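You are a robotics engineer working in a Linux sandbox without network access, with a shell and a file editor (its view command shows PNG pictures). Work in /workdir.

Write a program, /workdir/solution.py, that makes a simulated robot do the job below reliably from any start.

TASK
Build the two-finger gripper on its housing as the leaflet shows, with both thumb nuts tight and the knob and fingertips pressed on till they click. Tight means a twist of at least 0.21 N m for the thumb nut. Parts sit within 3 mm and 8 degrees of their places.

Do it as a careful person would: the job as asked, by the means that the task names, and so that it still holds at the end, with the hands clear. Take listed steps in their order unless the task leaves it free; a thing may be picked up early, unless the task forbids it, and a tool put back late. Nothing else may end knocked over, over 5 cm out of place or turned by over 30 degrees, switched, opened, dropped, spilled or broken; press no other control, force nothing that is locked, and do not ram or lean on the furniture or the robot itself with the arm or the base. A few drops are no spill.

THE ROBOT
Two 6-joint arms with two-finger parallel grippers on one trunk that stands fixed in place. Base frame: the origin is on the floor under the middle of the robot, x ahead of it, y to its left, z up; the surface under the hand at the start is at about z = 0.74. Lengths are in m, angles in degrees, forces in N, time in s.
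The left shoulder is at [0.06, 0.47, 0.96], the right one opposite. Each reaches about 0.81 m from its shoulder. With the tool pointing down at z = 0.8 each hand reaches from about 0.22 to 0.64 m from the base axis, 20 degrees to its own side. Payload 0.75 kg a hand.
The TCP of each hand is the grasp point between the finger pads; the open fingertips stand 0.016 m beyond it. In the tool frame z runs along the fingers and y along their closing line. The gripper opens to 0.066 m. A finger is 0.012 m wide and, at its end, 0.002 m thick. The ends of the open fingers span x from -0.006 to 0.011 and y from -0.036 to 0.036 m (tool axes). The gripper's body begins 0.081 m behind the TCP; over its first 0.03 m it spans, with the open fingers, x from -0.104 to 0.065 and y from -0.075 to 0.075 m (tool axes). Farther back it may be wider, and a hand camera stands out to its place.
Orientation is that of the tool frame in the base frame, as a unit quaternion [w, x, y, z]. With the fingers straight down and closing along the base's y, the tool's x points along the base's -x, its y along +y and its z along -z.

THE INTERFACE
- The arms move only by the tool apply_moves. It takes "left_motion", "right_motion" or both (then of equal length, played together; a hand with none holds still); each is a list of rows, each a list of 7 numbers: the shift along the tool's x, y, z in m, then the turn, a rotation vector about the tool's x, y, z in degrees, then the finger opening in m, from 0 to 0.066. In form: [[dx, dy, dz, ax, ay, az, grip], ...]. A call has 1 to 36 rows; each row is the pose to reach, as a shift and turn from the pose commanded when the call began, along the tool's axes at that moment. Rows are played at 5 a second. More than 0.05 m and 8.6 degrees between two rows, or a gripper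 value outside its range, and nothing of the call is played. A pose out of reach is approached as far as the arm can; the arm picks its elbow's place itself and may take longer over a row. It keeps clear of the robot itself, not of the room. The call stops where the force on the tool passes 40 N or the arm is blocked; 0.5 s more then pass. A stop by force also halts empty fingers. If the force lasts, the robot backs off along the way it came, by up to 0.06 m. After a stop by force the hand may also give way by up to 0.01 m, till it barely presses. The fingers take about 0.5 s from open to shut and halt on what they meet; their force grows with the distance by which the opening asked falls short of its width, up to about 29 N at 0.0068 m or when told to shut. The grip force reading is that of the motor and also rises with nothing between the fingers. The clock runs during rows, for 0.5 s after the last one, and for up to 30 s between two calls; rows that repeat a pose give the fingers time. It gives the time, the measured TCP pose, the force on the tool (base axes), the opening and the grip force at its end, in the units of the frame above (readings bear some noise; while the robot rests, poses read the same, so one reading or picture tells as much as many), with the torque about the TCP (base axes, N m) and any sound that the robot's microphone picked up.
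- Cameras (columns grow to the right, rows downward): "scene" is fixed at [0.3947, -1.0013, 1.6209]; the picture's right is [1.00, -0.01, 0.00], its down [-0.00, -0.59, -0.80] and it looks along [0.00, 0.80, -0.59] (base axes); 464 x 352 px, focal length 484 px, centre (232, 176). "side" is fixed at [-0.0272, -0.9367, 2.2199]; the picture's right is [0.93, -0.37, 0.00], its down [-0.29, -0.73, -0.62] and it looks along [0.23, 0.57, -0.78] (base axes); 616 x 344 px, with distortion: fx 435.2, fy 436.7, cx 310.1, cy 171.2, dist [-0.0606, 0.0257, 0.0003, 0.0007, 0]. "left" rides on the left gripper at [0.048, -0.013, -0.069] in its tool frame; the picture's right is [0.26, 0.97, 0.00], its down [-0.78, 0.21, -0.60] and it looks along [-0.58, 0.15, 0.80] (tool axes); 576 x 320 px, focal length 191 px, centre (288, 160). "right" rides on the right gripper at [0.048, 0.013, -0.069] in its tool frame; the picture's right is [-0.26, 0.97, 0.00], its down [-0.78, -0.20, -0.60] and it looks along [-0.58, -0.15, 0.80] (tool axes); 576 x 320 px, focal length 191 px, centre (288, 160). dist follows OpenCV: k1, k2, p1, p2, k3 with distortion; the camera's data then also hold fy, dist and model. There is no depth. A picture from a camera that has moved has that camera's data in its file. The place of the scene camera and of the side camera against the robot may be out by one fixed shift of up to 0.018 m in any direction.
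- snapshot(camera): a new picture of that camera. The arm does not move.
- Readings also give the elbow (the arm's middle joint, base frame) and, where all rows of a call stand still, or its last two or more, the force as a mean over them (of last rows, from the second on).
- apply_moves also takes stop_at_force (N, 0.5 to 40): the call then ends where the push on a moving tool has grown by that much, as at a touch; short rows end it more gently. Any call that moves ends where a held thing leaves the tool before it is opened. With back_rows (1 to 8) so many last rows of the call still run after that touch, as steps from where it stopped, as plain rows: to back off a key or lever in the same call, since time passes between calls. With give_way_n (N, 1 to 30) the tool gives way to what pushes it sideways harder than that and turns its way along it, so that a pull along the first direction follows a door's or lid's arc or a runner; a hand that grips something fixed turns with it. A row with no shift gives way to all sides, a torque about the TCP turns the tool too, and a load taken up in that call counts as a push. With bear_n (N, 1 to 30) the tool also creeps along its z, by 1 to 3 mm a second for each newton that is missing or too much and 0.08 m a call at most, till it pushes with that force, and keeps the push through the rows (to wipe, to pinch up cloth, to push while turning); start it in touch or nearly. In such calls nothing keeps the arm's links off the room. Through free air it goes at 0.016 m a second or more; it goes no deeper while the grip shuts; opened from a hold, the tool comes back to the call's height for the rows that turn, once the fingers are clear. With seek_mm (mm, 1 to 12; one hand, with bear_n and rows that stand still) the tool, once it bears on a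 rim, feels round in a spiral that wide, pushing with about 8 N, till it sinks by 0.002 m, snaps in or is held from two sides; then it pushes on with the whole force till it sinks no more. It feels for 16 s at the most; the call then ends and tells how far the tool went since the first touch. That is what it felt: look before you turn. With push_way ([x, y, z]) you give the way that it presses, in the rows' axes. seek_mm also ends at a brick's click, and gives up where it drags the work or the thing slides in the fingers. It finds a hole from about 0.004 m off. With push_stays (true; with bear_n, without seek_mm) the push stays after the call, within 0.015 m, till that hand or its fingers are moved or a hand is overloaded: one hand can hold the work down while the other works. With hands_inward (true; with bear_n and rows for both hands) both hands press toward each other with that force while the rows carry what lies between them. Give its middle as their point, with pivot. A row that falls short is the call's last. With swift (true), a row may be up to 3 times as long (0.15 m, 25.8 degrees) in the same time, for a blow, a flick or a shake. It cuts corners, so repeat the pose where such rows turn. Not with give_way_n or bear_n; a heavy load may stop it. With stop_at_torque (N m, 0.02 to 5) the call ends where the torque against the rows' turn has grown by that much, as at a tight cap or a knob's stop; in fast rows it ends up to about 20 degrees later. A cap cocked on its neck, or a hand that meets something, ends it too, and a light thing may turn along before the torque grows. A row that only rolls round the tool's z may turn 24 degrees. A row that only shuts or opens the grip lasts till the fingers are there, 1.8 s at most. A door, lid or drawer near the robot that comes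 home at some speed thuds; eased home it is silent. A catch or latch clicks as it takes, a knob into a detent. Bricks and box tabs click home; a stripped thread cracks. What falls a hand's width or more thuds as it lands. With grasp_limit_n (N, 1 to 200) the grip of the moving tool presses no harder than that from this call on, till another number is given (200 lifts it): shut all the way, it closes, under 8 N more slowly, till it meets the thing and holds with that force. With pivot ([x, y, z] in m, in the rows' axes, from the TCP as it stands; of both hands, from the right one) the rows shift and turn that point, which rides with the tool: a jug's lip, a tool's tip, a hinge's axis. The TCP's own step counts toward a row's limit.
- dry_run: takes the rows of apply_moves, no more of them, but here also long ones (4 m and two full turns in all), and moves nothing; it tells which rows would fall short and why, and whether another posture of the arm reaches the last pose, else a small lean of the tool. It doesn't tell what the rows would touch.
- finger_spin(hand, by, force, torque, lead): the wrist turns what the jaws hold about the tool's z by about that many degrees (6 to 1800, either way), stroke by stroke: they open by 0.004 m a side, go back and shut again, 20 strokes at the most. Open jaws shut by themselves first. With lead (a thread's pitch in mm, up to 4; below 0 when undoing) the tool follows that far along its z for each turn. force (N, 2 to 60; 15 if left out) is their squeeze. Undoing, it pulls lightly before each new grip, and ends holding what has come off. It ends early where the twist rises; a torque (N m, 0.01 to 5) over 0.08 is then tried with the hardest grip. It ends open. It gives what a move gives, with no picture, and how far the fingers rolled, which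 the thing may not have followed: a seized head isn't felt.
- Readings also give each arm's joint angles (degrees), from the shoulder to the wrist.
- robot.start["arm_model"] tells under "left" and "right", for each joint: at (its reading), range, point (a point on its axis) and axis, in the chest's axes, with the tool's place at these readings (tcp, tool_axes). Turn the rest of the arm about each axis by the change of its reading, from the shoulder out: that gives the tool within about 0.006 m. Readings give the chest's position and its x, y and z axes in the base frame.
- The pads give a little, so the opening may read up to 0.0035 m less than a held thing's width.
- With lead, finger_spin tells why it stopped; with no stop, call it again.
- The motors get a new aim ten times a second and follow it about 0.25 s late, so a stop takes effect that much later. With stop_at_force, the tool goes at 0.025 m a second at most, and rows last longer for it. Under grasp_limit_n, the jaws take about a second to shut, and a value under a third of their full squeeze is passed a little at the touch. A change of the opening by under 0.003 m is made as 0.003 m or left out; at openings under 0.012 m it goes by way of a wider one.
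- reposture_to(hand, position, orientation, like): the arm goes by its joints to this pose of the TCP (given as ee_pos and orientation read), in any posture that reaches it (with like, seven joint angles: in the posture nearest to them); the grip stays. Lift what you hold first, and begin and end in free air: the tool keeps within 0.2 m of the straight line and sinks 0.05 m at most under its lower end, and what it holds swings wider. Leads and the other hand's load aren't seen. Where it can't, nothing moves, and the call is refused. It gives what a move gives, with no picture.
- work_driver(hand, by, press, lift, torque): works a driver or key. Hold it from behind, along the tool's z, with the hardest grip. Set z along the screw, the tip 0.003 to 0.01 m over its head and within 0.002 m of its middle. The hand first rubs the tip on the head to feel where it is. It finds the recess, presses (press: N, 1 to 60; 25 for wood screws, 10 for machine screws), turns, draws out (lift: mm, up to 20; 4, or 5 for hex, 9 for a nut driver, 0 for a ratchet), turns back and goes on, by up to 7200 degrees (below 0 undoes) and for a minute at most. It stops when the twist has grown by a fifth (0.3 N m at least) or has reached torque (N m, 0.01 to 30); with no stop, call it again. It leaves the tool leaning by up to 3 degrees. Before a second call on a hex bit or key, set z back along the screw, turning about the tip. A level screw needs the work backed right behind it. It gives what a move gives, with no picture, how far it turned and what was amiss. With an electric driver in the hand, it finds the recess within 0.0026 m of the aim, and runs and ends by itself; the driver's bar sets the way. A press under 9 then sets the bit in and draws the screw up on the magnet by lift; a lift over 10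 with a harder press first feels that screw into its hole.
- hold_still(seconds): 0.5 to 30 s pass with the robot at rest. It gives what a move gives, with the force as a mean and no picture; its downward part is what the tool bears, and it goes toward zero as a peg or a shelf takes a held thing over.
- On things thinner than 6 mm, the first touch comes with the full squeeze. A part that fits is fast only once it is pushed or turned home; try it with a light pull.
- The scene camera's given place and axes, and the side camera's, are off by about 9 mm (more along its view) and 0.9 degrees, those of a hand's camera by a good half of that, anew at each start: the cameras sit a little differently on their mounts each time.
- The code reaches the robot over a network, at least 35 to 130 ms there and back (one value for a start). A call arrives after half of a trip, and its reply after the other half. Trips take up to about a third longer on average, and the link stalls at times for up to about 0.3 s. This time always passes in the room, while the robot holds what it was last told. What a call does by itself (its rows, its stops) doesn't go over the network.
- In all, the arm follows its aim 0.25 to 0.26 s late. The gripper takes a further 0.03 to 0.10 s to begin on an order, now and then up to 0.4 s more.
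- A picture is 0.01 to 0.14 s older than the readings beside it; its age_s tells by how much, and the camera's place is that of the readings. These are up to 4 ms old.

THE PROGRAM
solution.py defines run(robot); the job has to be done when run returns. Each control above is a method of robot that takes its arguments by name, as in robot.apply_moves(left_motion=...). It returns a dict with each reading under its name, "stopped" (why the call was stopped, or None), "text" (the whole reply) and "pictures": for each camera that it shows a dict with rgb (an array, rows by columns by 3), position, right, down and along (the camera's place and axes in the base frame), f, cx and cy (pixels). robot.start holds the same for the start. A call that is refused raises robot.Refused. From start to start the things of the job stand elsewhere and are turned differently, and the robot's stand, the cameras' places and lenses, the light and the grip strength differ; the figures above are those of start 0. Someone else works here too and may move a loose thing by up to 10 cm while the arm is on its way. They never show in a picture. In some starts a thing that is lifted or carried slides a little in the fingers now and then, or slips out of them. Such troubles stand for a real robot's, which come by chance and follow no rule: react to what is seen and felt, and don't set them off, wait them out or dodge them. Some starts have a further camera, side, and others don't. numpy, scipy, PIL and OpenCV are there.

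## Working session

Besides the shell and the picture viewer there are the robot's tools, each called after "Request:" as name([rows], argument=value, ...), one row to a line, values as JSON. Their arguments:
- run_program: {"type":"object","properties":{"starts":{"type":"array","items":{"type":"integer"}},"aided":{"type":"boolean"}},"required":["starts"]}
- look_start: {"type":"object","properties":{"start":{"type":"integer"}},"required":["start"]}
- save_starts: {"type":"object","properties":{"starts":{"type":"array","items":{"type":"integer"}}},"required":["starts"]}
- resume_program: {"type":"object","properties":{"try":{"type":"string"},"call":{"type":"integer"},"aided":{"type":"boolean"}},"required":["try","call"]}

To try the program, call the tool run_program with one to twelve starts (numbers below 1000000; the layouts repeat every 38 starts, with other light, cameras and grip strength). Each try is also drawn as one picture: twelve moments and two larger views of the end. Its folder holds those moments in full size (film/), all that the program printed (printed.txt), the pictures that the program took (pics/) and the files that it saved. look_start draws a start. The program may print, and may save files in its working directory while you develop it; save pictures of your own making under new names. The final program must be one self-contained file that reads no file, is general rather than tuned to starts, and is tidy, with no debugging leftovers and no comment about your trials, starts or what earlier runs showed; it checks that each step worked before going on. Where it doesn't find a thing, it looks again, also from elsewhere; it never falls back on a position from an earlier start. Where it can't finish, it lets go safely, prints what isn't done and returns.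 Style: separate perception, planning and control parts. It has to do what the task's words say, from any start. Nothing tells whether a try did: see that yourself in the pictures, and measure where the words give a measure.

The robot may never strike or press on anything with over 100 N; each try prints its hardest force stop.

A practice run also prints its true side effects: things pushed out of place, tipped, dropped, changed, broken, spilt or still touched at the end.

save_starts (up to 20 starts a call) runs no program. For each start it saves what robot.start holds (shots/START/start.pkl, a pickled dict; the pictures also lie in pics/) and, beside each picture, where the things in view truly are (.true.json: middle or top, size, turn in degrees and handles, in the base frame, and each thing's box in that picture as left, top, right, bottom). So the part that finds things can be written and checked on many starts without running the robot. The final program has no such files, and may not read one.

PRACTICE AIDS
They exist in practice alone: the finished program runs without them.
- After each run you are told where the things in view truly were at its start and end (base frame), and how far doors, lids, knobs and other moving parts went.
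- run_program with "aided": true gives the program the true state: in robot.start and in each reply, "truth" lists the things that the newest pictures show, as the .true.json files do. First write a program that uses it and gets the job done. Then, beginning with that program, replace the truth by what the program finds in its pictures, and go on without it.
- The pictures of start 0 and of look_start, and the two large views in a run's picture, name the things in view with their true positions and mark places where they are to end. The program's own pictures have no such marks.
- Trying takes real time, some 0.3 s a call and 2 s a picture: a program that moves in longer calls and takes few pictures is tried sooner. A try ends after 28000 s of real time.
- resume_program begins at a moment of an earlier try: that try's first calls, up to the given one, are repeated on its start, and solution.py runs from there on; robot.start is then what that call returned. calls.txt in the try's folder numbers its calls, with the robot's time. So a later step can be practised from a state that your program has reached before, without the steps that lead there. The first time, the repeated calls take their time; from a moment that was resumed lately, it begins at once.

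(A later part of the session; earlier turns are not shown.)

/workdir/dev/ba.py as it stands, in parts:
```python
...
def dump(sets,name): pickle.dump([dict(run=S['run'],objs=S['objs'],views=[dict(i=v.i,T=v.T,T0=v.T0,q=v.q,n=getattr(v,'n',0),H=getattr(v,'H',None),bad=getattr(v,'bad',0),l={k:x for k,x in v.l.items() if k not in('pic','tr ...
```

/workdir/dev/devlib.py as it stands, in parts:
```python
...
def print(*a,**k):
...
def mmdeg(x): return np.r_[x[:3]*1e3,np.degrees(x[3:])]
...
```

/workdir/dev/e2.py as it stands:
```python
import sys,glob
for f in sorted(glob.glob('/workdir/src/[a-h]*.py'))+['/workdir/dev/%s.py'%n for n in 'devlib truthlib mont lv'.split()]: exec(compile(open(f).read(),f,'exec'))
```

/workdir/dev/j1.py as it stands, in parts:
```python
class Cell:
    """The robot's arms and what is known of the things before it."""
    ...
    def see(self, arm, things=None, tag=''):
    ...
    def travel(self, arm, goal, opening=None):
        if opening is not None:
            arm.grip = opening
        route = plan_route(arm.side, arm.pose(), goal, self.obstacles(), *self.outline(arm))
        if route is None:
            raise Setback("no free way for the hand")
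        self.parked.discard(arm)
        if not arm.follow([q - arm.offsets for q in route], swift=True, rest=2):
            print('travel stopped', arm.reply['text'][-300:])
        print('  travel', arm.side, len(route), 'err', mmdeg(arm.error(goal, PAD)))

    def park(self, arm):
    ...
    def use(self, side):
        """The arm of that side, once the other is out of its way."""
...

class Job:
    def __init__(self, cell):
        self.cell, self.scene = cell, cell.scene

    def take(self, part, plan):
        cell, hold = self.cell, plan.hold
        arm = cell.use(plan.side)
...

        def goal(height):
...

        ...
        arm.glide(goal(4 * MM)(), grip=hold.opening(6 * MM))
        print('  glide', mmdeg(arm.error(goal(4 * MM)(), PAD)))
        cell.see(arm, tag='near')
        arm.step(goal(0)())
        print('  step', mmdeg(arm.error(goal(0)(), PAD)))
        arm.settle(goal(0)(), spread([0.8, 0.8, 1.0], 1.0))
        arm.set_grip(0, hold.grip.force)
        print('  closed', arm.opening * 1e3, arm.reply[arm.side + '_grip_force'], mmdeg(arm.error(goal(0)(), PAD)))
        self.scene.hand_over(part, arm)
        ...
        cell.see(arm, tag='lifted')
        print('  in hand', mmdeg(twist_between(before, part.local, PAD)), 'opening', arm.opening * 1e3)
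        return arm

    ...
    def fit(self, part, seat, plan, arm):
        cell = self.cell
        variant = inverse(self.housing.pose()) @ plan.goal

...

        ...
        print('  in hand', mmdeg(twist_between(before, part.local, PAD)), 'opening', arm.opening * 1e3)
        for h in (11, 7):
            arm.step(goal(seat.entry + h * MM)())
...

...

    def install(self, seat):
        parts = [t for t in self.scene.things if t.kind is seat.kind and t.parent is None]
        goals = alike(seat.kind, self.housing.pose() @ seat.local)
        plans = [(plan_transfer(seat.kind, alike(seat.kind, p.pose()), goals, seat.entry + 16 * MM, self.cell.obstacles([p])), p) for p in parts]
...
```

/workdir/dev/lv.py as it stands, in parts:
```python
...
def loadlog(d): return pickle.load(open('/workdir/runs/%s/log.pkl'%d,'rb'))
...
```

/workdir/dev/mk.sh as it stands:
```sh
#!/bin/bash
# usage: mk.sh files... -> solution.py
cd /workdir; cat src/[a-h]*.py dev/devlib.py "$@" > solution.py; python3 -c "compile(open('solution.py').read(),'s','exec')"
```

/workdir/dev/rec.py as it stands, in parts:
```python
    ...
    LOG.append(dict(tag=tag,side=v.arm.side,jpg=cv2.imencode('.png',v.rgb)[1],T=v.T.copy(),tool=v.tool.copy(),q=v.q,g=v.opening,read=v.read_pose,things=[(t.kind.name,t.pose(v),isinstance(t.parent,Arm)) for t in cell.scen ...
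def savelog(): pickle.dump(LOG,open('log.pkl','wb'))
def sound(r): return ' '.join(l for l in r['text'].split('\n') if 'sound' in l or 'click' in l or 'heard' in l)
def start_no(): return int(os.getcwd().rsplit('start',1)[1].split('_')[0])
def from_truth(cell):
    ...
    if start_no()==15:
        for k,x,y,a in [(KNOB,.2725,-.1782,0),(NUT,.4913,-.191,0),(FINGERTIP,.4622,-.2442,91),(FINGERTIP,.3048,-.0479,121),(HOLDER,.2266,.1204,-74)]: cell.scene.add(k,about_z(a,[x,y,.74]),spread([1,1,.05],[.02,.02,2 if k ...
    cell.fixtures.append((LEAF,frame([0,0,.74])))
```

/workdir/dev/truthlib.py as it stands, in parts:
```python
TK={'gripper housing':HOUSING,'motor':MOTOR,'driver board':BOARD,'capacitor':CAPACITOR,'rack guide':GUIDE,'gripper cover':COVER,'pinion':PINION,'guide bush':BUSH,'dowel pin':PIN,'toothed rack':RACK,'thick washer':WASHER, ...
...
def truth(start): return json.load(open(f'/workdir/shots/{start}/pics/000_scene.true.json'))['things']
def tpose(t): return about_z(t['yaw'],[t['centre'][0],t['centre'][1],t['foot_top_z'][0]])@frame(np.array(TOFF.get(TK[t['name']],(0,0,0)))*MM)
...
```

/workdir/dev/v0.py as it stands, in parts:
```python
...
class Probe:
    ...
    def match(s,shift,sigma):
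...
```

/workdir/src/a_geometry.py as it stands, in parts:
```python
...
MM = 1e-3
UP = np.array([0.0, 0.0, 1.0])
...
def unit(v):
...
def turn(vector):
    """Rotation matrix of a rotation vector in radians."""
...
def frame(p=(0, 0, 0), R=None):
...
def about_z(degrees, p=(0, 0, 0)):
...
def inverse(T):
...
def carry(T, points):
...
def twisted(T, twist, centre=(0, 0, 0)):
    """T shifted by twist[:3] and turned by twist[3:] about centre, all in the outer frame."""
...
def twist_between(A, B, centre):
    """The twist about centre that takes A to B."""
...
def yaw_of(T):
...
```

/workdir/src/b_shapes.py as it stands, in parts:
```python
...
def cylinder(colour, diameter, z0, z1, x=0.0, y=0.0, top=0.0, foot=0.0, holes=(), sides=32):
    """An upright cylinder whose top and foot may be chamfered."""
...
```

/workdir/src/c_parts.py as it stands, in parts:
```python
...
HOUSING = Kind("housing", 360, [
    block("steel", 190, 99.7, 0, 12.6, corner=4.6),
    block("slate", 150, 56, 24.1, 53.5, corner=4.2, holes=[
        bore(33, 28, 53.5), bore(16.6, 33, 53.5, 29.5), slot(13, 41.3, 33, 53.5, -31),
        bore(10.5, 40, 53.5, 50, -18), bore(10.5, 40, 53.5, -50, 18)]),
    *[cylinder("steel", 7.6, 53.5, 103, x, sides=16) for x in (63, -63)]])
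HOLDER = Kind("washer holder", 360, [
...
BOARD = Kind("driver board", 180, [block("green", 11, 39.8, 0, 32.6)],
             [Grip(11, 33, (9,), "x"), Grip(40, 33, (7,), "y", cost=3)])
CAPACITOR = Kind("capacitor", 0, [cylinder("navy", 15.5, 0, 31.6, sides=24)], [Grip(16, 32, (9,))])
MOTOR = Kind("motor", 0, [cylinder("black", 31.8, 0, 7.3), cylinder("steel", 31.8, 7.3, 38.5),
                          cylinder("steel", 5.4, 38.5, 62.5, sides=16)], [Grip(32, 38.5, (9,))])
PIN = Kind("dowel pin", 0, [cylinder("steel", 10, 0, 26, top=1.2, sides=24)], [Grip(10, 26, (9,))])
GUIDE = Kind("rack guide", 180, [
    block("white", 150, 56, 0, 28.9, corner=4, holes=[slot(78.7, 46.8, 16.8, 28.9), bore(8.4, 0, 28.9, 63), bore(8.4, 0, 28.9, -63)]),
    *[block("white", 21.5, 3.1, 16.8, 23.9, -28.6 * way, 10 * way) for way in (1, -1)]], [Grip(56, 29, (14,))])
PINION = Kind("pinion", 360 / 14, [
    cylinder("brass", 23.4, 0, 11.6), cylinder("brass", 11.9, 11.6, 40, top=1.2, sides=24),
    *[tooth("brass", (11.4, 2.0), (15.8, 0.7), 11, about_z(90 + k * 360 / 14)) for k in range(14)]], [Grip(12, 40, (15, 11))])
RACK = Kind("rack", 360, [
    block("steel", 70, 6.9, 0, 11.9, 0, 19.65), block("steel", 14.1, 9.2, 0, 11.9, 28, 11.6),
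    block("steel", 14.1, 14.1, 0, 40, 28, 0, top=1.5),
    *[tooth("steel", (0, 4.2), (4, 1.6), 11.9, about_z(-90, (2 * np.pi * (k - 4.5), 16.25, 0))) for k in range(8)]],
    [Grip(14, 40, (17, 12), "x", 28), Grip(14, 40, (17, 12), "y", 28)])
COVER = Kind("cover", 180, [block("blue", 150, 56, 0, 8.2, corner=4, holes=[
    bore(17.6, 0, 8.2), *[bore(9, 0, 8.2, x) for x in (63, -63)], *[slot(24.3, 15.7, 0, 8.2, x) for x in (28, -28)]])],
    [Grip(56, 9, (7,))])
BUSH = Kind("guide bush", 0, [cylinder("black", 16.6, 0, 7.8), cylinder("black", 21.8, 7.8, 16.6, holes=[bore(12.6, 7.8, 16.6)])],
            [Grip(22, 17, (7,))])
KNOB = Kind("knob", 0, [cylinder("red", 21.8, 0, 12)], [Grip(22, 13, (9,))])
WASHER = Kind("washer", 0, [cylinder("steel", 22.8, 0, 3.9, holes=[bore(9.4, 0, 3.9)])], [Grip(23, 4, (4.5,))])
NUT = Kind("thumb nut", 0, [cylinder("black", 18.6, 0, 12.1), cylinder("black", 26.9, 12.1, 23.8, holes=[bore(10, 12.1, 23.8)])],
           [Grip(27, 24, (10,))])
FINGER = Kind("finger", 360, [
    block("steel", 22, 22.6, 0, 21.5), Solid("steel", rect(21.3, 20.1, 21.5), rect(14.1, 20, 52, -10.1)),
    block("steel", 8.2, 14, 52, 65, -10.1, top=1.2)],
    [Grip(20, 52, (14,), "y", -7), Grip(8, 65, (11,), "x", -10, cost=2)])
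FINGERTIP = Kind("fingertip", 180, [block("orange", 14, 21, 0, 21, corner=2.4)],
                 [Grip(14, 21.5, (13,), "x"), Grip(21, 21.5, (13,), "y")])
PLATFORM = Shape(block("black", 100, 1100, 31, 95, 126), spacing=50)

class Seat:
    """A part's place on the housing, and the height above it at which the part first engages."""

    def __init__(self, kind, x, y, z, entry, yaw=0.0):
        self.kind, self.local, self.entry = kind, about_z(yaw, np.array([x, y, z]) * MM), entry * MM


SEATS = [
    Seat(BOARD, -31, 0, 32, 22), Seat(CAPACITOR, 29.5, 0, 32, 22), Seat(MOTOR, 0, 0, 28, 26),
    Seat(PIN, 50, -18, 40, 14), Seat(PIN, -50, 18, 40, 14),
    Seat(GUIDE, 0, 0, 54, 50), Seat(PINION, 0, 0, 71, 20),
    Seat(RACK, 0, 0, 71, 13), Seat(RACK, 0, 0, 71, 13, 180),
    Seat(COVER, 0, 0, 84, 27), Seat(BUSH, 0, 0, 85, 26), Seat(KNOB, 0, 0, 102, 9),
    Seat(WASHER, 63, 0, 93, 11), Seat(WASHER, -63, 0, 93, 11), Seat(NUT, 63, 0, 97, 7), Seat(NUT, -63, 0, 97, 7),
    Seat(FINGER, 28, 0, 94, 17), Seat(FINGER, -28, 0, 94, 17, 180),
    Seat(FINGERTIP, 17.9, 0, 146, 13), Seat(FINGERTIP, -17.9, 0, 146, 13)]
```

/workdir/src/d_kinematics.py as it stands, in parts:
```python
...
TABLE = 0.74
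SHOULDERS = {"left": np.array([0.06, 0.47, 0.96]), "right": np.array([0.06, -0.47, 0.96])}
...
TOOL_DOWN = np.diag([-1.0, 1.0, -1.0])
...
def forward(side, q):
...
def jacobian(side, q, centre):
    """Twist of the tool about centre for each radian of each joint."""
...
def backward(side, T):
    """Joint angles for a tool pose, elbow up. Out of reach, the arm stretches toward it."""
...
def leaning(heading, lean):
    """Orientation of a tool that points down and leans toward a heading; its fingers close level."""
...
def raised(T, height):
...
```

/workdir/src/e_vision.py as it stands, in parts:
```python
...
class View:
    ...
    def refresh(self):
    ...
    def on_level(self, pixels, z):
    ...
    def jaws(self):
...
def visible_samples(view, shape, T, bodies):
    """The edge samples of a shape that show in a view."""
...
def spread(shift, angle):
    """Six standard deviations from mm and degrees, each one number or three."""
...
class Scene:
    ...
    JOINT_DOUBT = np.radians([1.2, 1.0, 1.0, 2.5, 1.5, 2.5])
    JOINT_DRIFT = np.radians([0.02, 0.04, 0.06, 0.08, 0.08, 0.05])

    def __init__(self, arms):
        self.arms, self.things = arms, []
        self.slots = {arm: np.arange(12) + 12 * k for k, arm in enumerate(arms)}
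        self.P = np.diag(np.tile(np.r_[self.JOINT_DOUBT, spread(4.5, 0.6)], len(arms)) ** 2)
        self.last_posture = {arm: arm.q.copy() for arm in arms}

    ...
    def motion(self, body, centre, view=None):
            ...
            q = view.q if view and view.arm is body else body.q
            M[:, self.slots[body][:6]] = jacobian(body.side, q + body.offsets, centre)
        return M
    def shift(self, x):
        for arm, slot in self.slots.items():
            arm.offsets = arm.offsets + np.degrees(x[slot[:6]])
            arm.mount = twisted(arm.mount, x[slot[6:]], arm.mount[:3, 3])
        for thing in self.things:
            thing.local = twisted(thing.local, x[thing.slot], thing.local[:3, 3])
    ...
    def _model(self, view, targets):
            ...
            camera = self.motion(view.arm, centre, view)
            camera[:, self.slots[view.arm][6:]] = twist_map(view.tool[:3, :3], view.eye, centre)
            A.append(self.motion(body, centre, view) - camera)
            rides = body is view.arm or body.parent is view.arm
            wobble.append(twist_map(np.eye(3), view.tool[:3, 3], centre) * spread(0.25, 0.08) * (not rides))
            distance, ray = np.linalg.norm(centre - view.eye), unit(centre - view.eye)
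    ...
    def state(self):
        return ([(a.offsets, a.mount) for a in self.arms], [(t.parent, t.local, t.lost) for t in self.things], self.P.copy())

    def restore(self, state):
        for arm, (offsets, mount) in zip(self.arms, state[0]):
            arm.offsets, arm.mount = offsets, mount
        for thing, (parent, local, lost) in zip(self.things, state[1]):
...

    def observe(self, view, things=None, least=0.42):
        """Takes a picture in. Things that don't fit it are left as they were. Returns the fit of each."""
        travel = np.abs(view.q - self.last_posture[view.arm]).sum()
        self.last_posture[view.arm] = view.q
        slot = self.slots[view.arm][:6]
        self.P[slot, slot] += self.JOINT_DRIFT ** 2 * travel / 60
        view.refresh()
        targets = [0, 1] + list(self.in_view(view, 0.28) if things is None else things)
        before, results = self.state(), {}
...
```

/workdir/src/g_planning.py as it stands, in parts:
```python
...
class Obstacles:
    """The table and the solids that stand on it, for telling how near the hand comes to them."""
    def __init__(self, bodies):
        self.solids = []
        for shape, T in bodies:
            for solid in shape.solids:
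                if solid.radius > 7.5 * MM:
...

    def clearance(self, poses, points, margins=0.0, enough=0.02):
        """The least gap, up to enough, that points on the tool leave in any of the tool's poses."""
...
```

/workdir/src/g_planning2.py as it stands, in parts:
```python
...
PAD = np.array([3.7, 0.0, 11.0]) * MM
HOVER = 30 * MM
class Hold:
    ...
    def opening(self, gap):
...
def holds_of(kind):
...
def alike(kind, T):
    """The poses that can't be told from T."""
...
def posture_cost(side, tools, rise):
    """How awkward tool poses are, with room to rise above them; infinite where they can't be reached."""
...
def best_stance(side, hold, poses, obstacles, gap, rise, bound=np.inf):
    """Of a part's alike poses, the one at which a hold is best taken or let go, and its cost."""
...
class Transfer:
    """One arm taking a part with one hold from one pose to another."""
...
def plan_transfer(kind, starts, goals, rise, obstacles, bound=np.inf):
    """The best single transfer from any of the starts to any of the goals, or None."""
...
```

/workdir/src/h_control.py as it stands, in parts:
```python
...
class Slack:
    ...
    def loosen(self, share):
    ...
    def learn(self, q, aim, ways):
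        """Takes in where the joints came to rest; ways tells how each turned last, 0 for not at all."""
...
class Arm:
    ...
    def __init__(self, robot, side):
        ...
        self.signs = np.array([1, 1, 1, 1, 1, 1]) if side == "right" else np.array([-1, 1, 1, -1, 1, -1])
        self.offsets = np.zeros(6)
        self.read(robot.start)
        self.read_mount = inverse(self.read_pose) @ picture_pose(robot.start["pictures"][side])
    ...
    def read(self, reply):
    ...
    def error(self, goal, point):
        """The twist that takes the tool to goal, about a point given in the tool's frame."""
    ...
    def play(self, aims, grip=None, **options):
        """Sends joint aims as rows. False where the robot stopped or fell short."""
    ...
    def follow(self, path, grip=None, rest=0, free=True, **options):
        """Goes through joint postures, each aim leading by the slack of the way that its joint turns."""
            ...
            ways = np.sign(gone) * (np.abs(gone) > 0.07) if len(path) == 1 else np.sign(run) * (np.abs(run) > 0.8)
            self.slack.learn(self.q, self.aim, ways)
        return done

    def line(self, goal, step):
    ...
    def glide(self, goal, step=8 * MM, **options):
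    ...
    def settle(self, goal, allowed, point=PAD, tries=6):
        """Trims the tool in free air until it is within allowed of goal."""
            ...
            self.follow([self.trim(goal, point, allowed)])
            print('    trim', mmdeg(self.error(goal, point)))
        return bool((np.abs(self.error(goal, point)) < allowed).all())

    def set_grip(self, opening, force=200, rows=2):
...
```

View /workdir/v/m.png

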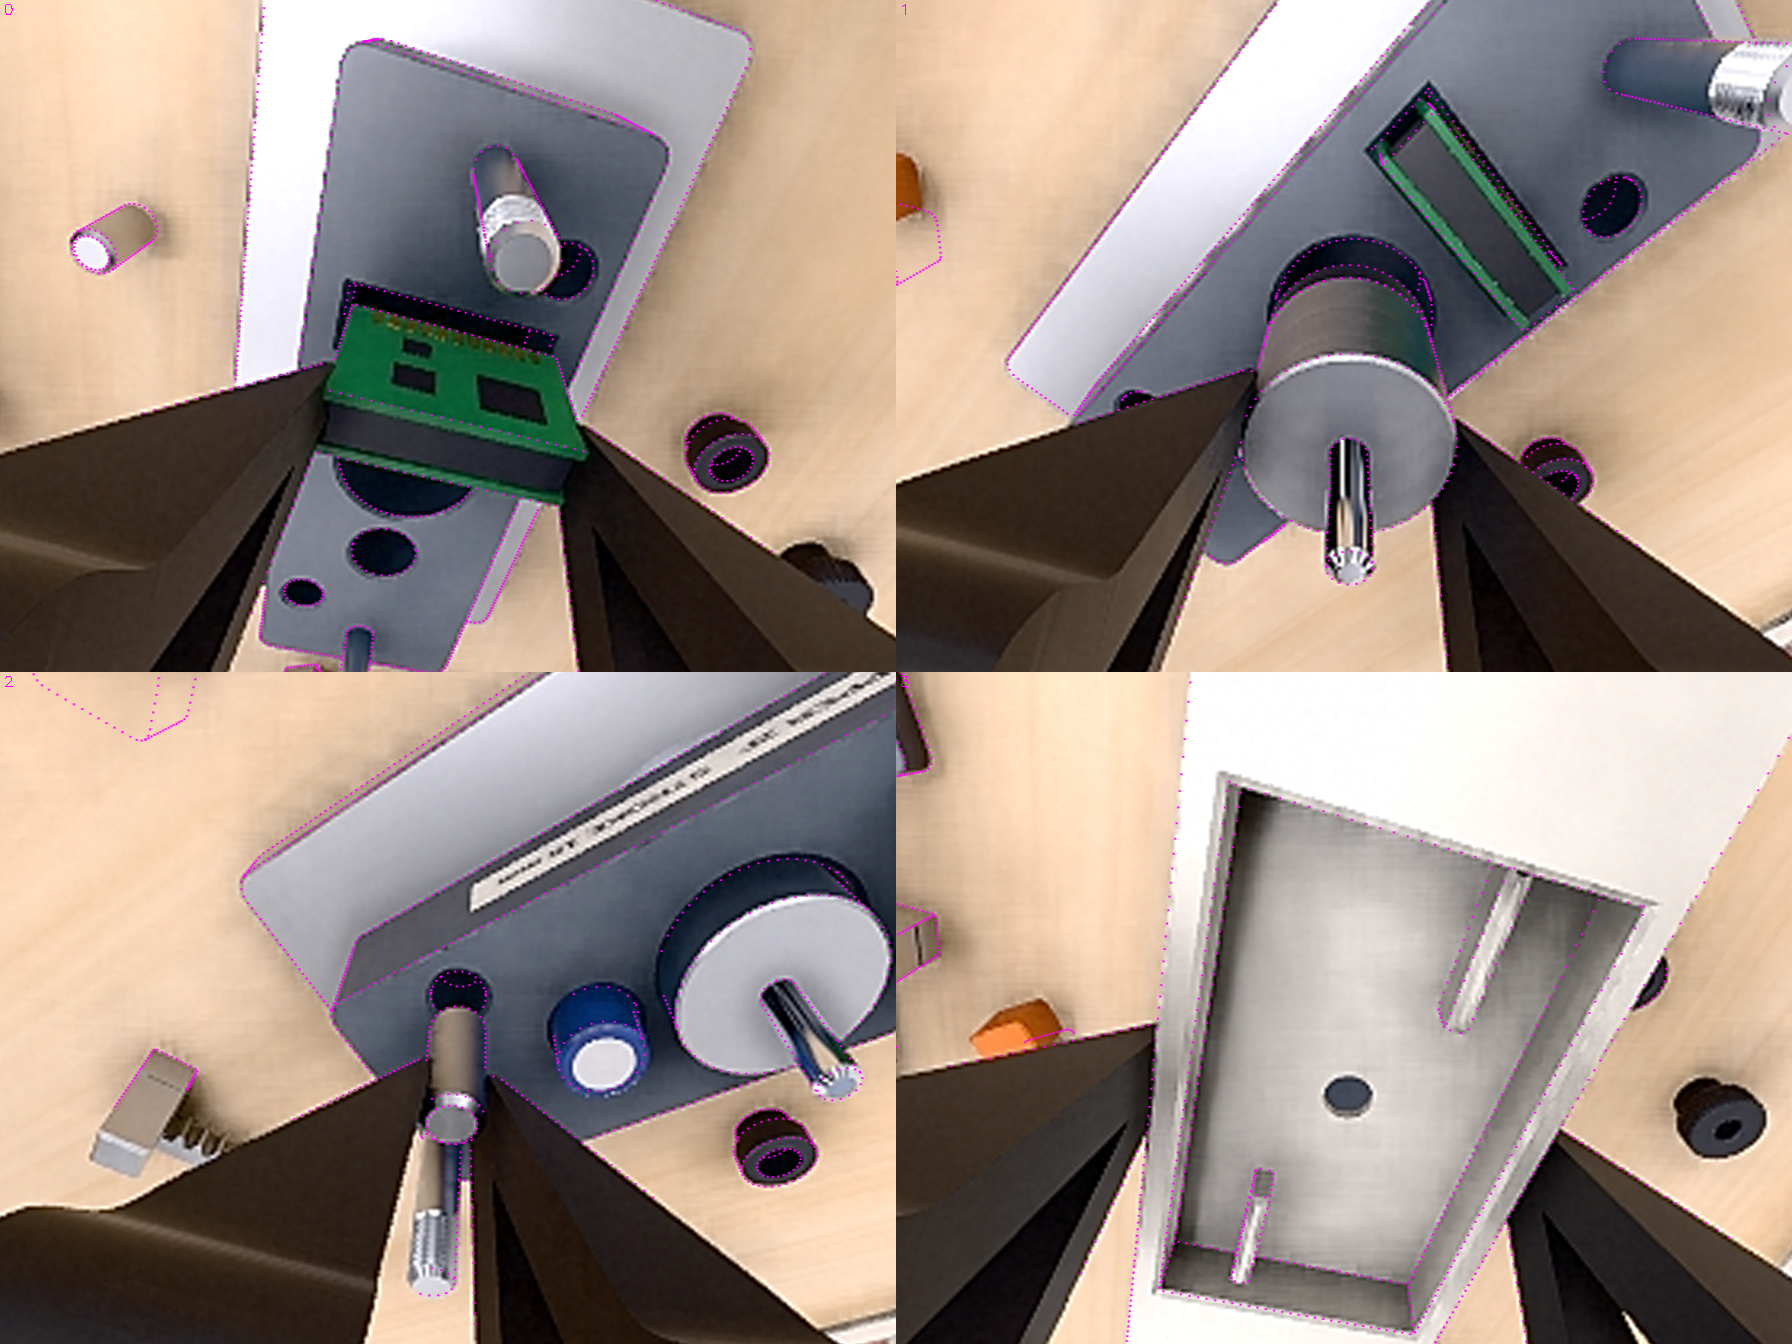

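```bash
cd /workdir; python3 - <<'EOF'
exec(open('/workdir/dev/e2.py').read())
L=loadlog('018_start15')
def at(i,px,z): v=LV(L[i]); return v.on_level(np.array(px)/3.2+[150,10],z)
print('nut2',at(45,(1722-896,1125-672),.764),at(10,(828,590),.764))
# search tip 2
best=[]
V=[LV(l) for l in L]
print(at(45,(1015-896,1040-672),.761))
c=at(45,(1015-896,1040-672),.761)
for a in range(0,180,10):
  for dx in range(-12,13,3):
    for dy in range(-12,13,3):
        T=about_z(a,[c[0]+dx*MM,c[1]+dy*MM,.74]); s=0
        for v in (V[24],V[27],V[28],V[45],V[52]):
            idx=visible_samples(v,FINGERTIP.shape,T,v.jaws()+[(HOUSING.shape,v.l['things'][0][1])])
            if len(idx)>10: p=Probe(v,FINGERTIP.shape,T,idx,5); s+=p.match(np.zeros(len(idx)),1.5)[1].sum()
        best.append((s,a,T[0,3],T[1,3]))
print(sorted(best)[-3:])
EOF
```

```text
nut2 [ 0.55 -0.    0.76] [0.55 0.   0.76]
[ 0.3  -0.03  0.76]
[(np.float64(117.24723459897126), 130, np.float64(0.2960828697274306), np.float64(-0.03748800945936481)), (np.float64(117.62249374231675), 110, np.float64(0.2960828697274306), np.float64(-0.03748800945936481)), (np.float64(121.00026680911606), 120, np.float64(0.2960828697274306), np.float64(-0.03748800945936481))]
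```

```bash
cd /workdir; python3 - <<'EOF'
s=open('src/e_vision.py').read()
s=s.replace('''    JOINT_DRIFT = np.radians([0.02, 0.04, 0.06, 0.08, 0.08, 0.05])
''','''    JOINT_DRIFT = np.radians([0.01, 0.02, 0.03, 0.04, 0.04, 0.03])
    JOINT_FLEX = np.radians([0.07, 0.12, 0.16, 0.18, 0.2, 0.14])
''')
s=s.replace('''        self.slots = {arm: np.arange(12) + 12 * k for k, arm in enumerate(arms)}
        self.P = np.diag(np.tile(np.r_[self.JOINT_DOUBT, spread(4.5, 0.6)], len(arms)) ** 2)
''','''        self.slots = {arm: np.arange(18).reshape(3, 6) + 18 * k for k, arm in enumerate(arms)}
        self.P = np.diag(np.tile(np.r_[self.JOINT_DOUBT, self.JOINT_FLEX, spread(4.5, 0.6)], len(arms)) ** 2)
''')
s=s.replace('''            M[:, self.slots[body][:6]] = jacobian(body.side, q + body.offsets, centre)''','''            M[:, self.slots[body][:2].ravel()] = np.tile(jacobian(body.side, q + body.offsets, centre), 2)''')
s=s.replace('''        for arm, slot in self.slots.items():
            arm.offsets = arm.offsets + np.degrees(x[slot[:6]])
            arm.mount = twisted(arm.mount, x[slot[6:]], arm.mount[:3, 3])
''','''        for arm, (bias, flex, mount) in self.slots.items():
            arm.offsets, arm.flex = arm.offsets + np.degrees(x[bias] + x[flex]), arm.flex + np.degrees(x[flex])
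            arm.mount = twisted(arm.mount, x[mount], arm.mount[:3, 3])
''')
s=s.replace("camera[:, self.slots[view.arm][6:]] =","camera[:, self.slots[view.arm][2]] =")
s=s.replace("spread(0.25, 0.08) * (not rides)","spread(0.12, 0.04) * (not rides)")
s=s.replace("[(a.offsets, a.mount) for a in self.arms]","[(a.offsets, a.flex, a.mount) for a in self.arms]")
s=s.replace('''        for arm, (offsets, mount) in zip(self.arms, state[0]):
            arm.offsets, arm.mount = offsets, mount''','''        for arm, calibration in zip(self.arms, state[0]):
            arm.offsets, arm.flex, arm.mount = calibration''')
s=s.replace('''        travel = np.abs(view.q - self.last_posture[view.arm]).sum()
        self.last_posture[view.arm] = view.q
        slot = self.slots[view.arm][:6]
        self.P[slot, slot] += self.JOINT_DRIFT ** 2 * travel / 60
        view.refresh()
''','''        self.follow(view.arm, view.q)
        view.refresh()
''')
s=s.replace('''    def observe(self''','''    def follow(self, arm, q):
        """Lets what was learnt of an arm's flex in one posture fade on the way to another."""
        travel = np.abs(q - self.last_posture[arm]).sum() + 1
        self.last_posture[arm] = q
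        keep, (bias, flex, _) = np.exp(-travel / 50), self.slots[arm]
        arm.offsets, arm.flex = arm.offsets - (1 - keep) * arm.flex, keep * arm.flex
        self.P[flex] *= keep
        self.P[:, flex] *= keep
        self.P[flex, flex] += (1 - keep ** 2) * self.JOINT_FLEX ** 2
        self.P[bias, bias] += self.JOINT_DRIFT ** 2 * travel / 60

    def observe(self''')
open('src/e_vision.py','w').write(s)
s=open('src/h_control.py').read()
s=s.replace("        self.offsets = np.zeros(6)\n","        self.offsets, self.flex = np.zeros(6), np.zeros(6)\n")
s=s.replace("            print('    trim', mmdeg(self.error(goal, point)))\n","")
s=s.replace("            self.slack.learn(self.q, self.aim, ways)\n","            self.slack.learn(self.q, self.aim, ways)\n            SLACKLOG.append((self.side, self.q, self.aim, ways, len(path), self.opening < self.grip + 0.003))\n")
open('src/h_control.py','w').write(s)
s=open('src/c_parts.py').read()
a=s.index('class Seat:')
s=s[:a]+'''class Seat:
    """A part's place on the housing, the height above it at which the part first engages and that at which it is let go."""

    def __init__(self, kind, x, y, z, entry, yaw=0.0, release=0.0):
        self.kind, self.local = kind, about_z(yaw, np.array([x, y, z]) * MM)
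        self.entry, self.release = entry * MM, release * MM


SEATS = [
    Seat(BOARD, -31, 0, 33.8, 20), Seat(CAPACITOR, 29.5, 0, 34, 20), Seat(MOTOR, 0, 0, 27.6, 26),
    Seat(PIN, 50, -18, 41, 13), Seat(PIN, -50, 18, 41, 13),
    Seat(GUIDE, 0, 0, 54.3, 50), Seat(PINION, 0, 0, 71.3, 20),
    Seat(RACK, 0, 0, 71.3, 13), Seat(RACK, 0, 0, 71.3, 13, 180),
    Seat(COVER, 0, 0, 84, 27), Seat(BUSH, 0, 0, 85, 26), Seat(KNOB, 0, 0, 102, 9),
    Seat(WASHER, 63, 0, 93, 11, release=4), Seat(WASHER, -63, 0, 93, 11, release=4), Seat(NUT, 63, 0, 97, 7), Seat(NUT, -63, 0, 97, 7),
    Seat(FINGER, 28, 0, 94, 17), Seat(FINGER, -28, 0, 94, 17, 180),
    Seat(FINGERTIP, 17.9, 0, 146, 13), Seat(FINGERTIP, -17.9, 0, 146, 13)]
'''
s=s.replace('cylinder("steel", 7.6, 53.5, 103, x, sides=16)','cylinder("steel", 7.8, 53.5, 104, x, top=1, sides=16)').replace('cylinder("steel", 5.4, 38.5, 62.5, sides=16)','cylinder("steel", 5.7, 38.5, 63, top=0.8, sides=16)')
open('src/c_parts.py','w').write(s)

s=open('dev/j1.py').read()
a=s.index("        for h in (11, 7):"); b=s.index("    def install(")
s=s[:a]+'''        press = 26 if seat.kind in (KNOB, FINGERTIP) else 5
        for attempt in range(6):
            if not attempt:
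                arm.step(goal(seat.entry + 11 * MM)())
            arm.step(goal(seat.entry + 7 * MM)())
            cell.see(arm, tag='entry')
            offset = frame(np.r_[NUDGES[attempt], 0] * MM)
            for h in (4, 2):
                arm.step(offset @ goal(seat.entry + h * MM)())
            arm.settle(offset @ goal(seat.entry + 2 * MM)(), spread([0.5, 0.5, 1.3], 0.7), foot)
            print('  entry', mmdeg(arm.error(offset @ goal(seat.entry + 2 * MM)(), foot)))
            height = self.lower(arm, offset @ goal(0)(), foot, press, seat.release or -20 * MM)
            cell.see(arm, tag='down')
            e = twist_between(self.housing.pose() @ variant, part.pose(), part.pose()[:3, 3])
            print('  DOWN', seat.kind.name, mmdeg(e), 'tool', mmdeg(np.r_[e[:3] @ leaning(yaw_of(arm.pose() @ TOOL_DOWN), 0), 0, 0, 0])[:2])
            if height < seat.entry - 4 * MM or seat.kind is NUT:
                break
            arm.glide(raised(arm.pose(), 12 * MM), free=False)
        HOOK(self, arm, part, seat, goal)
        arm.set_grip(plan.hold.opening(2.5 * MM))
        arm.slack.loosen(1)
        self.scene.put(part, self.housing, variant, spread([0.3, 0.3, 2], [0.5, 0.5, 1 if part.kind.period else 0.01]))
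        arm.glide(raised(arm.pose(), HOVER))
        fits = cell.see(arm, tag='left')
        print('  SEATED', seat.kind.name, mmdeg(twist_between(variant, part.local, variant[:3, 3])), '%.2f' % fits[part].quality if part in fits else '')

    def lower(self, arm, seated, point, push, lowest):
        wanted = height = -arm.error(seated, point)[2]
        out, idle = [], min(arm.force[2] + 1, 2)
        while height > lowest and height - wanted < (5 + push / 1.5) * MM and not (height - wanted > 3 * MM and arm.force[2] > idle + push):
            wanted = min(wanted, height) - 2.5 * MM
            ok = arm.step(raised(seated, wanted), free=False)
            e = arm.error(seated, point)
            height = -e[2]
            out.append('%.1f/%.0f(%.1f,%.1f)%.0f' % (height * 1e3, (height - wanted) * 1e3, -e[0] * 1e3, -e[1] * 1e3, arm.force[2]) + sound(arm.reply))
            if not ok:
                print(arm.reply['text'][-300:])
                break
        print('  lower', ' '.join(out if len(out) < 12 else out[:3] + ['..'] + out[-8:]))
        if height > lowest:
            arm.step(raised(seated, height - 1 * MM), free=False)
        return height

'''+s[b:]
s=s.replace("class Job:\n","NUDGES = [(0, 0), (0, 0), (0.7, 0), (0, 0.7), (-0.7, 0), (0, -0.7)]\n\n\nclass Job:\n")
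s=s.replace("goals = alike(seat.kind, self.housing.pose() @ seat.local)","goals = alike(seat.kind, self.housing.pose() @ raised(seat.local, seat.release))")
s=s.replace("variant = inverse(self.housing.pose()) @ plan.goal","variant = raised(inverse(self.housing.pose()) @ plan.goal, -seat.release)")
import re
for k in ("        print('  glide', mmdeg(arm.error(goal(4 * MM)(), PAD)))\n","        print('  step', mmdeg(arm.error(goal(0)(), PAD)))\n","        print('  travel', arm.side, len(route), 'err', mmdeg(arm.error(goal, PAD)))\n"): s=s.replace(k,"")
s=s.replace("        print('  in hand', mmdeg(twist_between(before, part.local, PAD)), 'opening', arm.opening * 1e3)\n        press","        press")
s=s.replace("arm.opening * 1e3","round(arm.opening * 1e3, 1)")
open('dev/j1.py','w').write(s)
s=open('dev/rec.py').read()
s=s.replace("(FINGERTIP,.3048,-.0479,121)","(FINGERTIP,.296,-.0375,121),(NUT,.550,0.001,0)").replace("spread([1,1,.05],[.02,.02,2 if","spread([3,3,.05],[.02,.02,5 if")
s=s.replace("def savelog(): ","SLACKLOG=[]\ndef savelog(): pickle.dump(SLACKLOG,open('slack.pkl','wb')); ")
s=s.replace("def sound(r): return ' '.join(l for l in r['text'].split('\\n') if 'sound' in l or 'click' in l or 'heard' in l)","def sound(r): return ' '.join(l for l in r['text'].split('\\n') if not l.startswith(('time','left_','right_','chest')))")
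open('dev/rec.py','w').write(s)
EOF
cat > dev/r1.py <<'EOF'
def HOOK(job,arm,part,seat,goal):
    if seat.kind is MOTOR:
        a0=arm.aim.copy(); P0=arm.pose(); w=np.radians(arm.q[0]); Rz=turn(UP*w)
        for d in ((1,0,0),(0,1,0)):
            out=[]
            for k in (0,2,4,6,0,-2,-4,-6,0):
                T=frame(Rz@d*k*MM)@forward(arm.side,a0); arm.play([backward(arm.side,T)]*3)
                out.append('%d:%.1f/%.1fN'%(k,(arm.pose()[:3,3]-P0[:3,3])@Rz@d*1e3,arm.force@Rz@d))
            print('  stiff',d,' '.join(out))
    if seat.kind is NUT:
        for k in range(4):
            r=arm.robot.finger_spin(hand=arm.side,by=720,lead=1.25,torque=0.25); arm.read(r); arm.aim=arm.q.copy()
            print('  spin',sound(r),[k for k in r if not k.startswith(('left_','right_'))],mmdeg(arm.error(goal(0)(),np.zeros(3))),arm.opening,r['time'])
            job.scene.put(part,job.housing,raised(seat.local,.003),spread([.3,.3,3],[.5,.5,.01])); job.cell.see(arm,tag='spun'); print('  nut z',part.local[2,3]*1e3)
            if r['stopped'] or 'rise' in r['text'] or 'tight' in r['text']: break
def run(robot):
    cell=Cell(robot); from_truth(cell); job=Job(cell); job.housing=[t for t in cell.scene.things if t.kind is HOUSING][0]
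    try:
        for side in('right','left'):
            arm=cell.use(side); c=job.housing.pose()[:3,3]; s=SHOULDERS[side]; h=np.degrees(np.arctan2(*(c-s)[1::-1]))
            for dh,back,z in((0,.04,.94),(50,.03,.92),(-50,.03,.90)):
                R=leaning(h+dh,10); cell.travel(arm,frame(np.r_[c[:2],z]+back*R[:,0]*[1,1,0],R),.066); cell.see(arm,[job.housing],'cal')
        for seat in SEATS: job.install(seat)
    except Exception:
        import traceback; print(traceback.format_exc())
    savelog()
EOF
cat >> dev/j1.py <<'EOF'

    def restage(self, seat, parts, goals):
        """Stands a part on a free spot from which it can be taken to its seat."""
        best = None
        for part in parts:
            obstacles = self.cell.obstacles([part])
            spots = free_spots(part.kind, obstacles)
            found = plan_staging(part.kind, alike(part.kind, part.pose()), spots, goals, seat.entry + 16 * MM, obstacles)
            if found and (not best or found[0] < best[0]):
                best = *found, part
        _, first, second, part = best
        print('RESTAGE', part.kind.name, first.side, first.hold.lean, first.goal[:3, 3], yaw_of(first.goal), second.side, second.hold.lean)
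        arm = self.take(part, first)
        self.set_down(part, first, arm)
        return plan_transfer(seat.kind, alike(seat.kind, part.pose()), goals, seat.entry + 16 * MM, self.cell.obstacles([part])), part

    def set_down(self, part, plan, arm):
        def goal(height):
            return raised(plan.goal, height) @ inverse(part.local)

        self.cell.travel(arm, goal(HOVER))
        self.cell.see(arm, tag='spot')
        arm.glide(goal(4 * MM))
        self.lower(arm, goal(0), part.local[:3, 3], 3, -6 * MM)
        arm.set_grip(plan.hold.opening(5 * MM))
        arm.slack.loosen(1)
        pose = part.pose()
        self.scene.put(part, None, about_z(yaw_of(pose), [*pose[:2, 3], TABLE]), spread([1.5, 1.5, 0.05], [0.02, 0.02, 2 if part.kind.period else 0.01]))
        arm.glide(raised(arm.pose(), HOVER))
        self.cell.see(arm, tag='stood')
EOF
cat >> src/g_planning2.py <<'EOF'


def free_spots(kind, obstacles):
    """Places on the table, roomiest first, where a part can stand and be turned any way."""
    reach = np.linalg.norm(kind.shape.corners[:, :2], axis=1).max()
    grid = np.array([(x, y, TABLE) for x in np.arange(0.24, 0.56, 0.02) for y in np.arange(-0.42, 0.43, 0.02)])
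    room = obstacles.level_distance(grid[:, :2]) - reach
    return grid[room > 12 * MM], room[room > 12 * MM]


def plan_staging(kind, starts, spots, goals, rise, obstacles):
    """Two transfers by way of a spot on the table: their cost and both of them, or None."""
    places, room = spots
    holds = holds_of(kind)
    step = kind.period or 360
    yaws = np.array([about_z(a) for a in np.arange(0, 359, 15)])

    def best_holds(poses, gap, height):
        found = []
        for side in SHOULDERS:
            options, bound = [], np.inf
            for hold in sorted(holds, key=lambda h: h.cost):
                cost, pose = best_stance(side, hold, poses, obstacles, gap, height, bound - hold.cost)
                if pose is not None:
                    options.append((cost + 2 * hold.cost, side, hold, pose))
                    bound = min(bound, cost + hold.cost + 4)
            found += sorted(options, key=lambda o: o[0])[:4]
        return found

    def spot_costs(side, hold):
        poses = np.tile(yaws, (len(places), 1, 1, 1))
        poses[..., :3, 3] = places[:, None]
        costs = posture_cost(side, (poses @ hold.local).reshape(-1, 4, 4), HOVER).reshape(len(places), -1)
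        turns = max(int(round(step / 15)), 1) if kind.period > 90 else 1
        return np.tile(costs.reshape(len(places), -1, turns).min(1), len(yaws) // turns)

    takes, puts = best_holds(starts, 6 * MM, HOVER), best_holds(goals, 2.5 * MM, rise)
    crowding = 4 * np.clip(1 - room / 0.05, 0, 1)[:, None] ** 2
    tables = {id(o): spot_costs(o[1], o[2]) for o in takes + puts}
    options = []
    for take in takes:
        for put in puts:
            total = take[0] + put[0] + tables[id(take)] + tables[id(put)] + crowding
            for place in np.argsort(total.min(1))[:40:4]:
                options.append((total[place].min(), take, put, frame(places[place]) @ yaws[total[place].argmin()]))
    for cost, take, put, pose in sorted([o for o in options if np.isfinite(o[0])], key=lambda o: o[0])[:60]:
        (_, down), (_, up) = (best_stance(o[1], o[2], alike(kind, pose), obstacles, 6 * MM, HOVER) for o in (take, put))
        if down is not None and up is not None:
            return cost, Transfer(take[0], take[1], take[2], take[3], down), Transfer(put[0], put[1], put[2], up, put[3])
    return None
EOF
python3 - <<'EOF'
s=open('/workdir/src/g_planning.py').read()
s=s.replace('''        self.solids = []
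        for shape, T in bodies:
''','''        self.bodies, self.solids = bodies, []
        for shape, T in bodies:
''')
s=s.replace('''    def clearance(self''','''    def level_distance(self, places):
        """How far places on the table lie from the box round the nearest body."""
        distance = np.full(len(places), np.inf)
        for shape, T in self.bodies:
            box = cv2.boxPoints(cv2.minAreaRect(carry(T, shape.corners)[:, :2].astype(np.float32)))
            sides = unit(box[[1, 3]] - box[0])
            beyond = np.abs((places - box.mean(0)) @ sides.T) - np.linalg.norm(box[[1, 3]] - box[0], axis=1) / 2
            distance = np.minimum(distance, np.linalg.norm(np.maximum(beyond, 0), axis=1))
        return distance

    def clearance(self''')
open('/workdir/src/g_planning.py','w').write(s)
EOF
cat > dev/t20.py <<'EOF'
exec(open('/workdir/dev/e2.py').read())
for st in (15,11,3,5,21,26):
    tr=truth(st); th=[[TK[t['name']],tpose(t)] for t in tr]; H=[T for k,T in th if k is HOUSING][0]; fixed=[(PLATFORM,frame([0,0,.74]))]
    out=[]; t0=time.time(); loose=list(th)
    for s in SEATS:
        G=H@s.local; c=[p for p in loose if p[0] is s.kind]
        if not c: fixed.append((s.kind.shape,G)); continue
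        p=c[0]; loose=[q for q in loose if q is not p]; O=Obstacles(fixed+[(k.shape,T) for k,T in loose]); goals=alike(s.kind,raised(G,s.release)); t1=time.time()
        pl=plan_transfer(s.kind,alike(s.kind,p[1]),goals,s.entry+.016,O); o=s.kind.name[:5]+':'
        if pl: o+='%s%d:%.0f'%(pl.side[0],pl.hold.lean,pl.cost)
        if not pl or pl.cost>12:
            f=plan_staging(s.kind,alike(s.kind,p[1]),free_spots(s.kind,O),goals,s.entry+.016,O)
            o+=' [%s%d>%s%d:%.0f]'%(f[1].side[0],f[1].hold.lean,f[2].side[0],f[2].hold.lean,f[0]) if f else ' [NONE]'
        out.append(o); fixed.append((s.kind.shape,G))
    print(st,' '.join(out),'%.1fs'%(time.time()-t0))
EOF
python3 dev/t20.py;  dev/mk.sh dev/truthlib.py dev/rec.py dev/j1.py dev/r1.py
```

```text
15 drive:l0:3 capac:l-15:3 motor:l0:1 dowel:r0:1 dowel:l8:4 rack :l0:1 pinio:l0:0 rack:l-8:2 rack:r-29:11 cover:l0:4 guide:l29:12 washe:l15:2 washe:l0:0 finge: [r-8>l8:9] finge:r22:6 0.8s
11 drive: [l0>l-36:21] capac:l22:7 motor:l-22:9 dowel:l22:4 dowel:l-22:10 rack : [l0>r-29:18] pinio:r-29:10 rack:r22:9 rack: [r0>l22:8] cover: [l0>r-29:22] guide:r-29:11 washe:r15:3 washe:l22:4 finge:r29:8 finge:r-36:14 [r0>l22:14] 0.7s
3 drive:l-8:5 capac:l15:5 motor:l15:3 dowel:l22:5 dowel:l22:10 rack :l15:4 pinio:r22:5 rack:r-15:5 rack: [r22>l8:12] cover:l15:7 guide:r22:7 washe:r8:2 washe:l8:1 finge:r22:6 finge: [r0>l15:5] 0.6s
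5 drive:l-22:10 capac:l15:3 motor:l15:4 dowel:l8:2 rack :l-22:5 pinio:l22:3 rack:r-22:11 rack:r15:4 cover:l22:8 guide:r22:7 knob:r15:5 washe:l8:1 washe:r8:2 finge:r-22:10 finge:r22:7 0.3s
21 drive:l-22:9 capac:l8:2 motor:l15:4 dowel:l8:1 dowel:l22:8 rack :l15:3 pinio: [r8>l15:5] rack:l29:9 rack: [r0>l22:9] cover:l15:7 guide: [r0>l15:5] washe:l8:1 washe:l29:9 finge: [r0>l15:4] finge: [r8>l22:10] 0.9s
26 drive:l-29:15 [l0>r15:12] capac: [l15>r8:6] motor:r22:5 dowel:r0:1 dowel:l29:11 rack : [l0>r15:4] pinio:l36:12 rack: [l29>r8:17] rack:r-15:5 cover: [l0>r15:8] guide:r15:3 washe:r8:1 washe:r22:5 finge:r15:3 finge: [NONE] 0.9s
```

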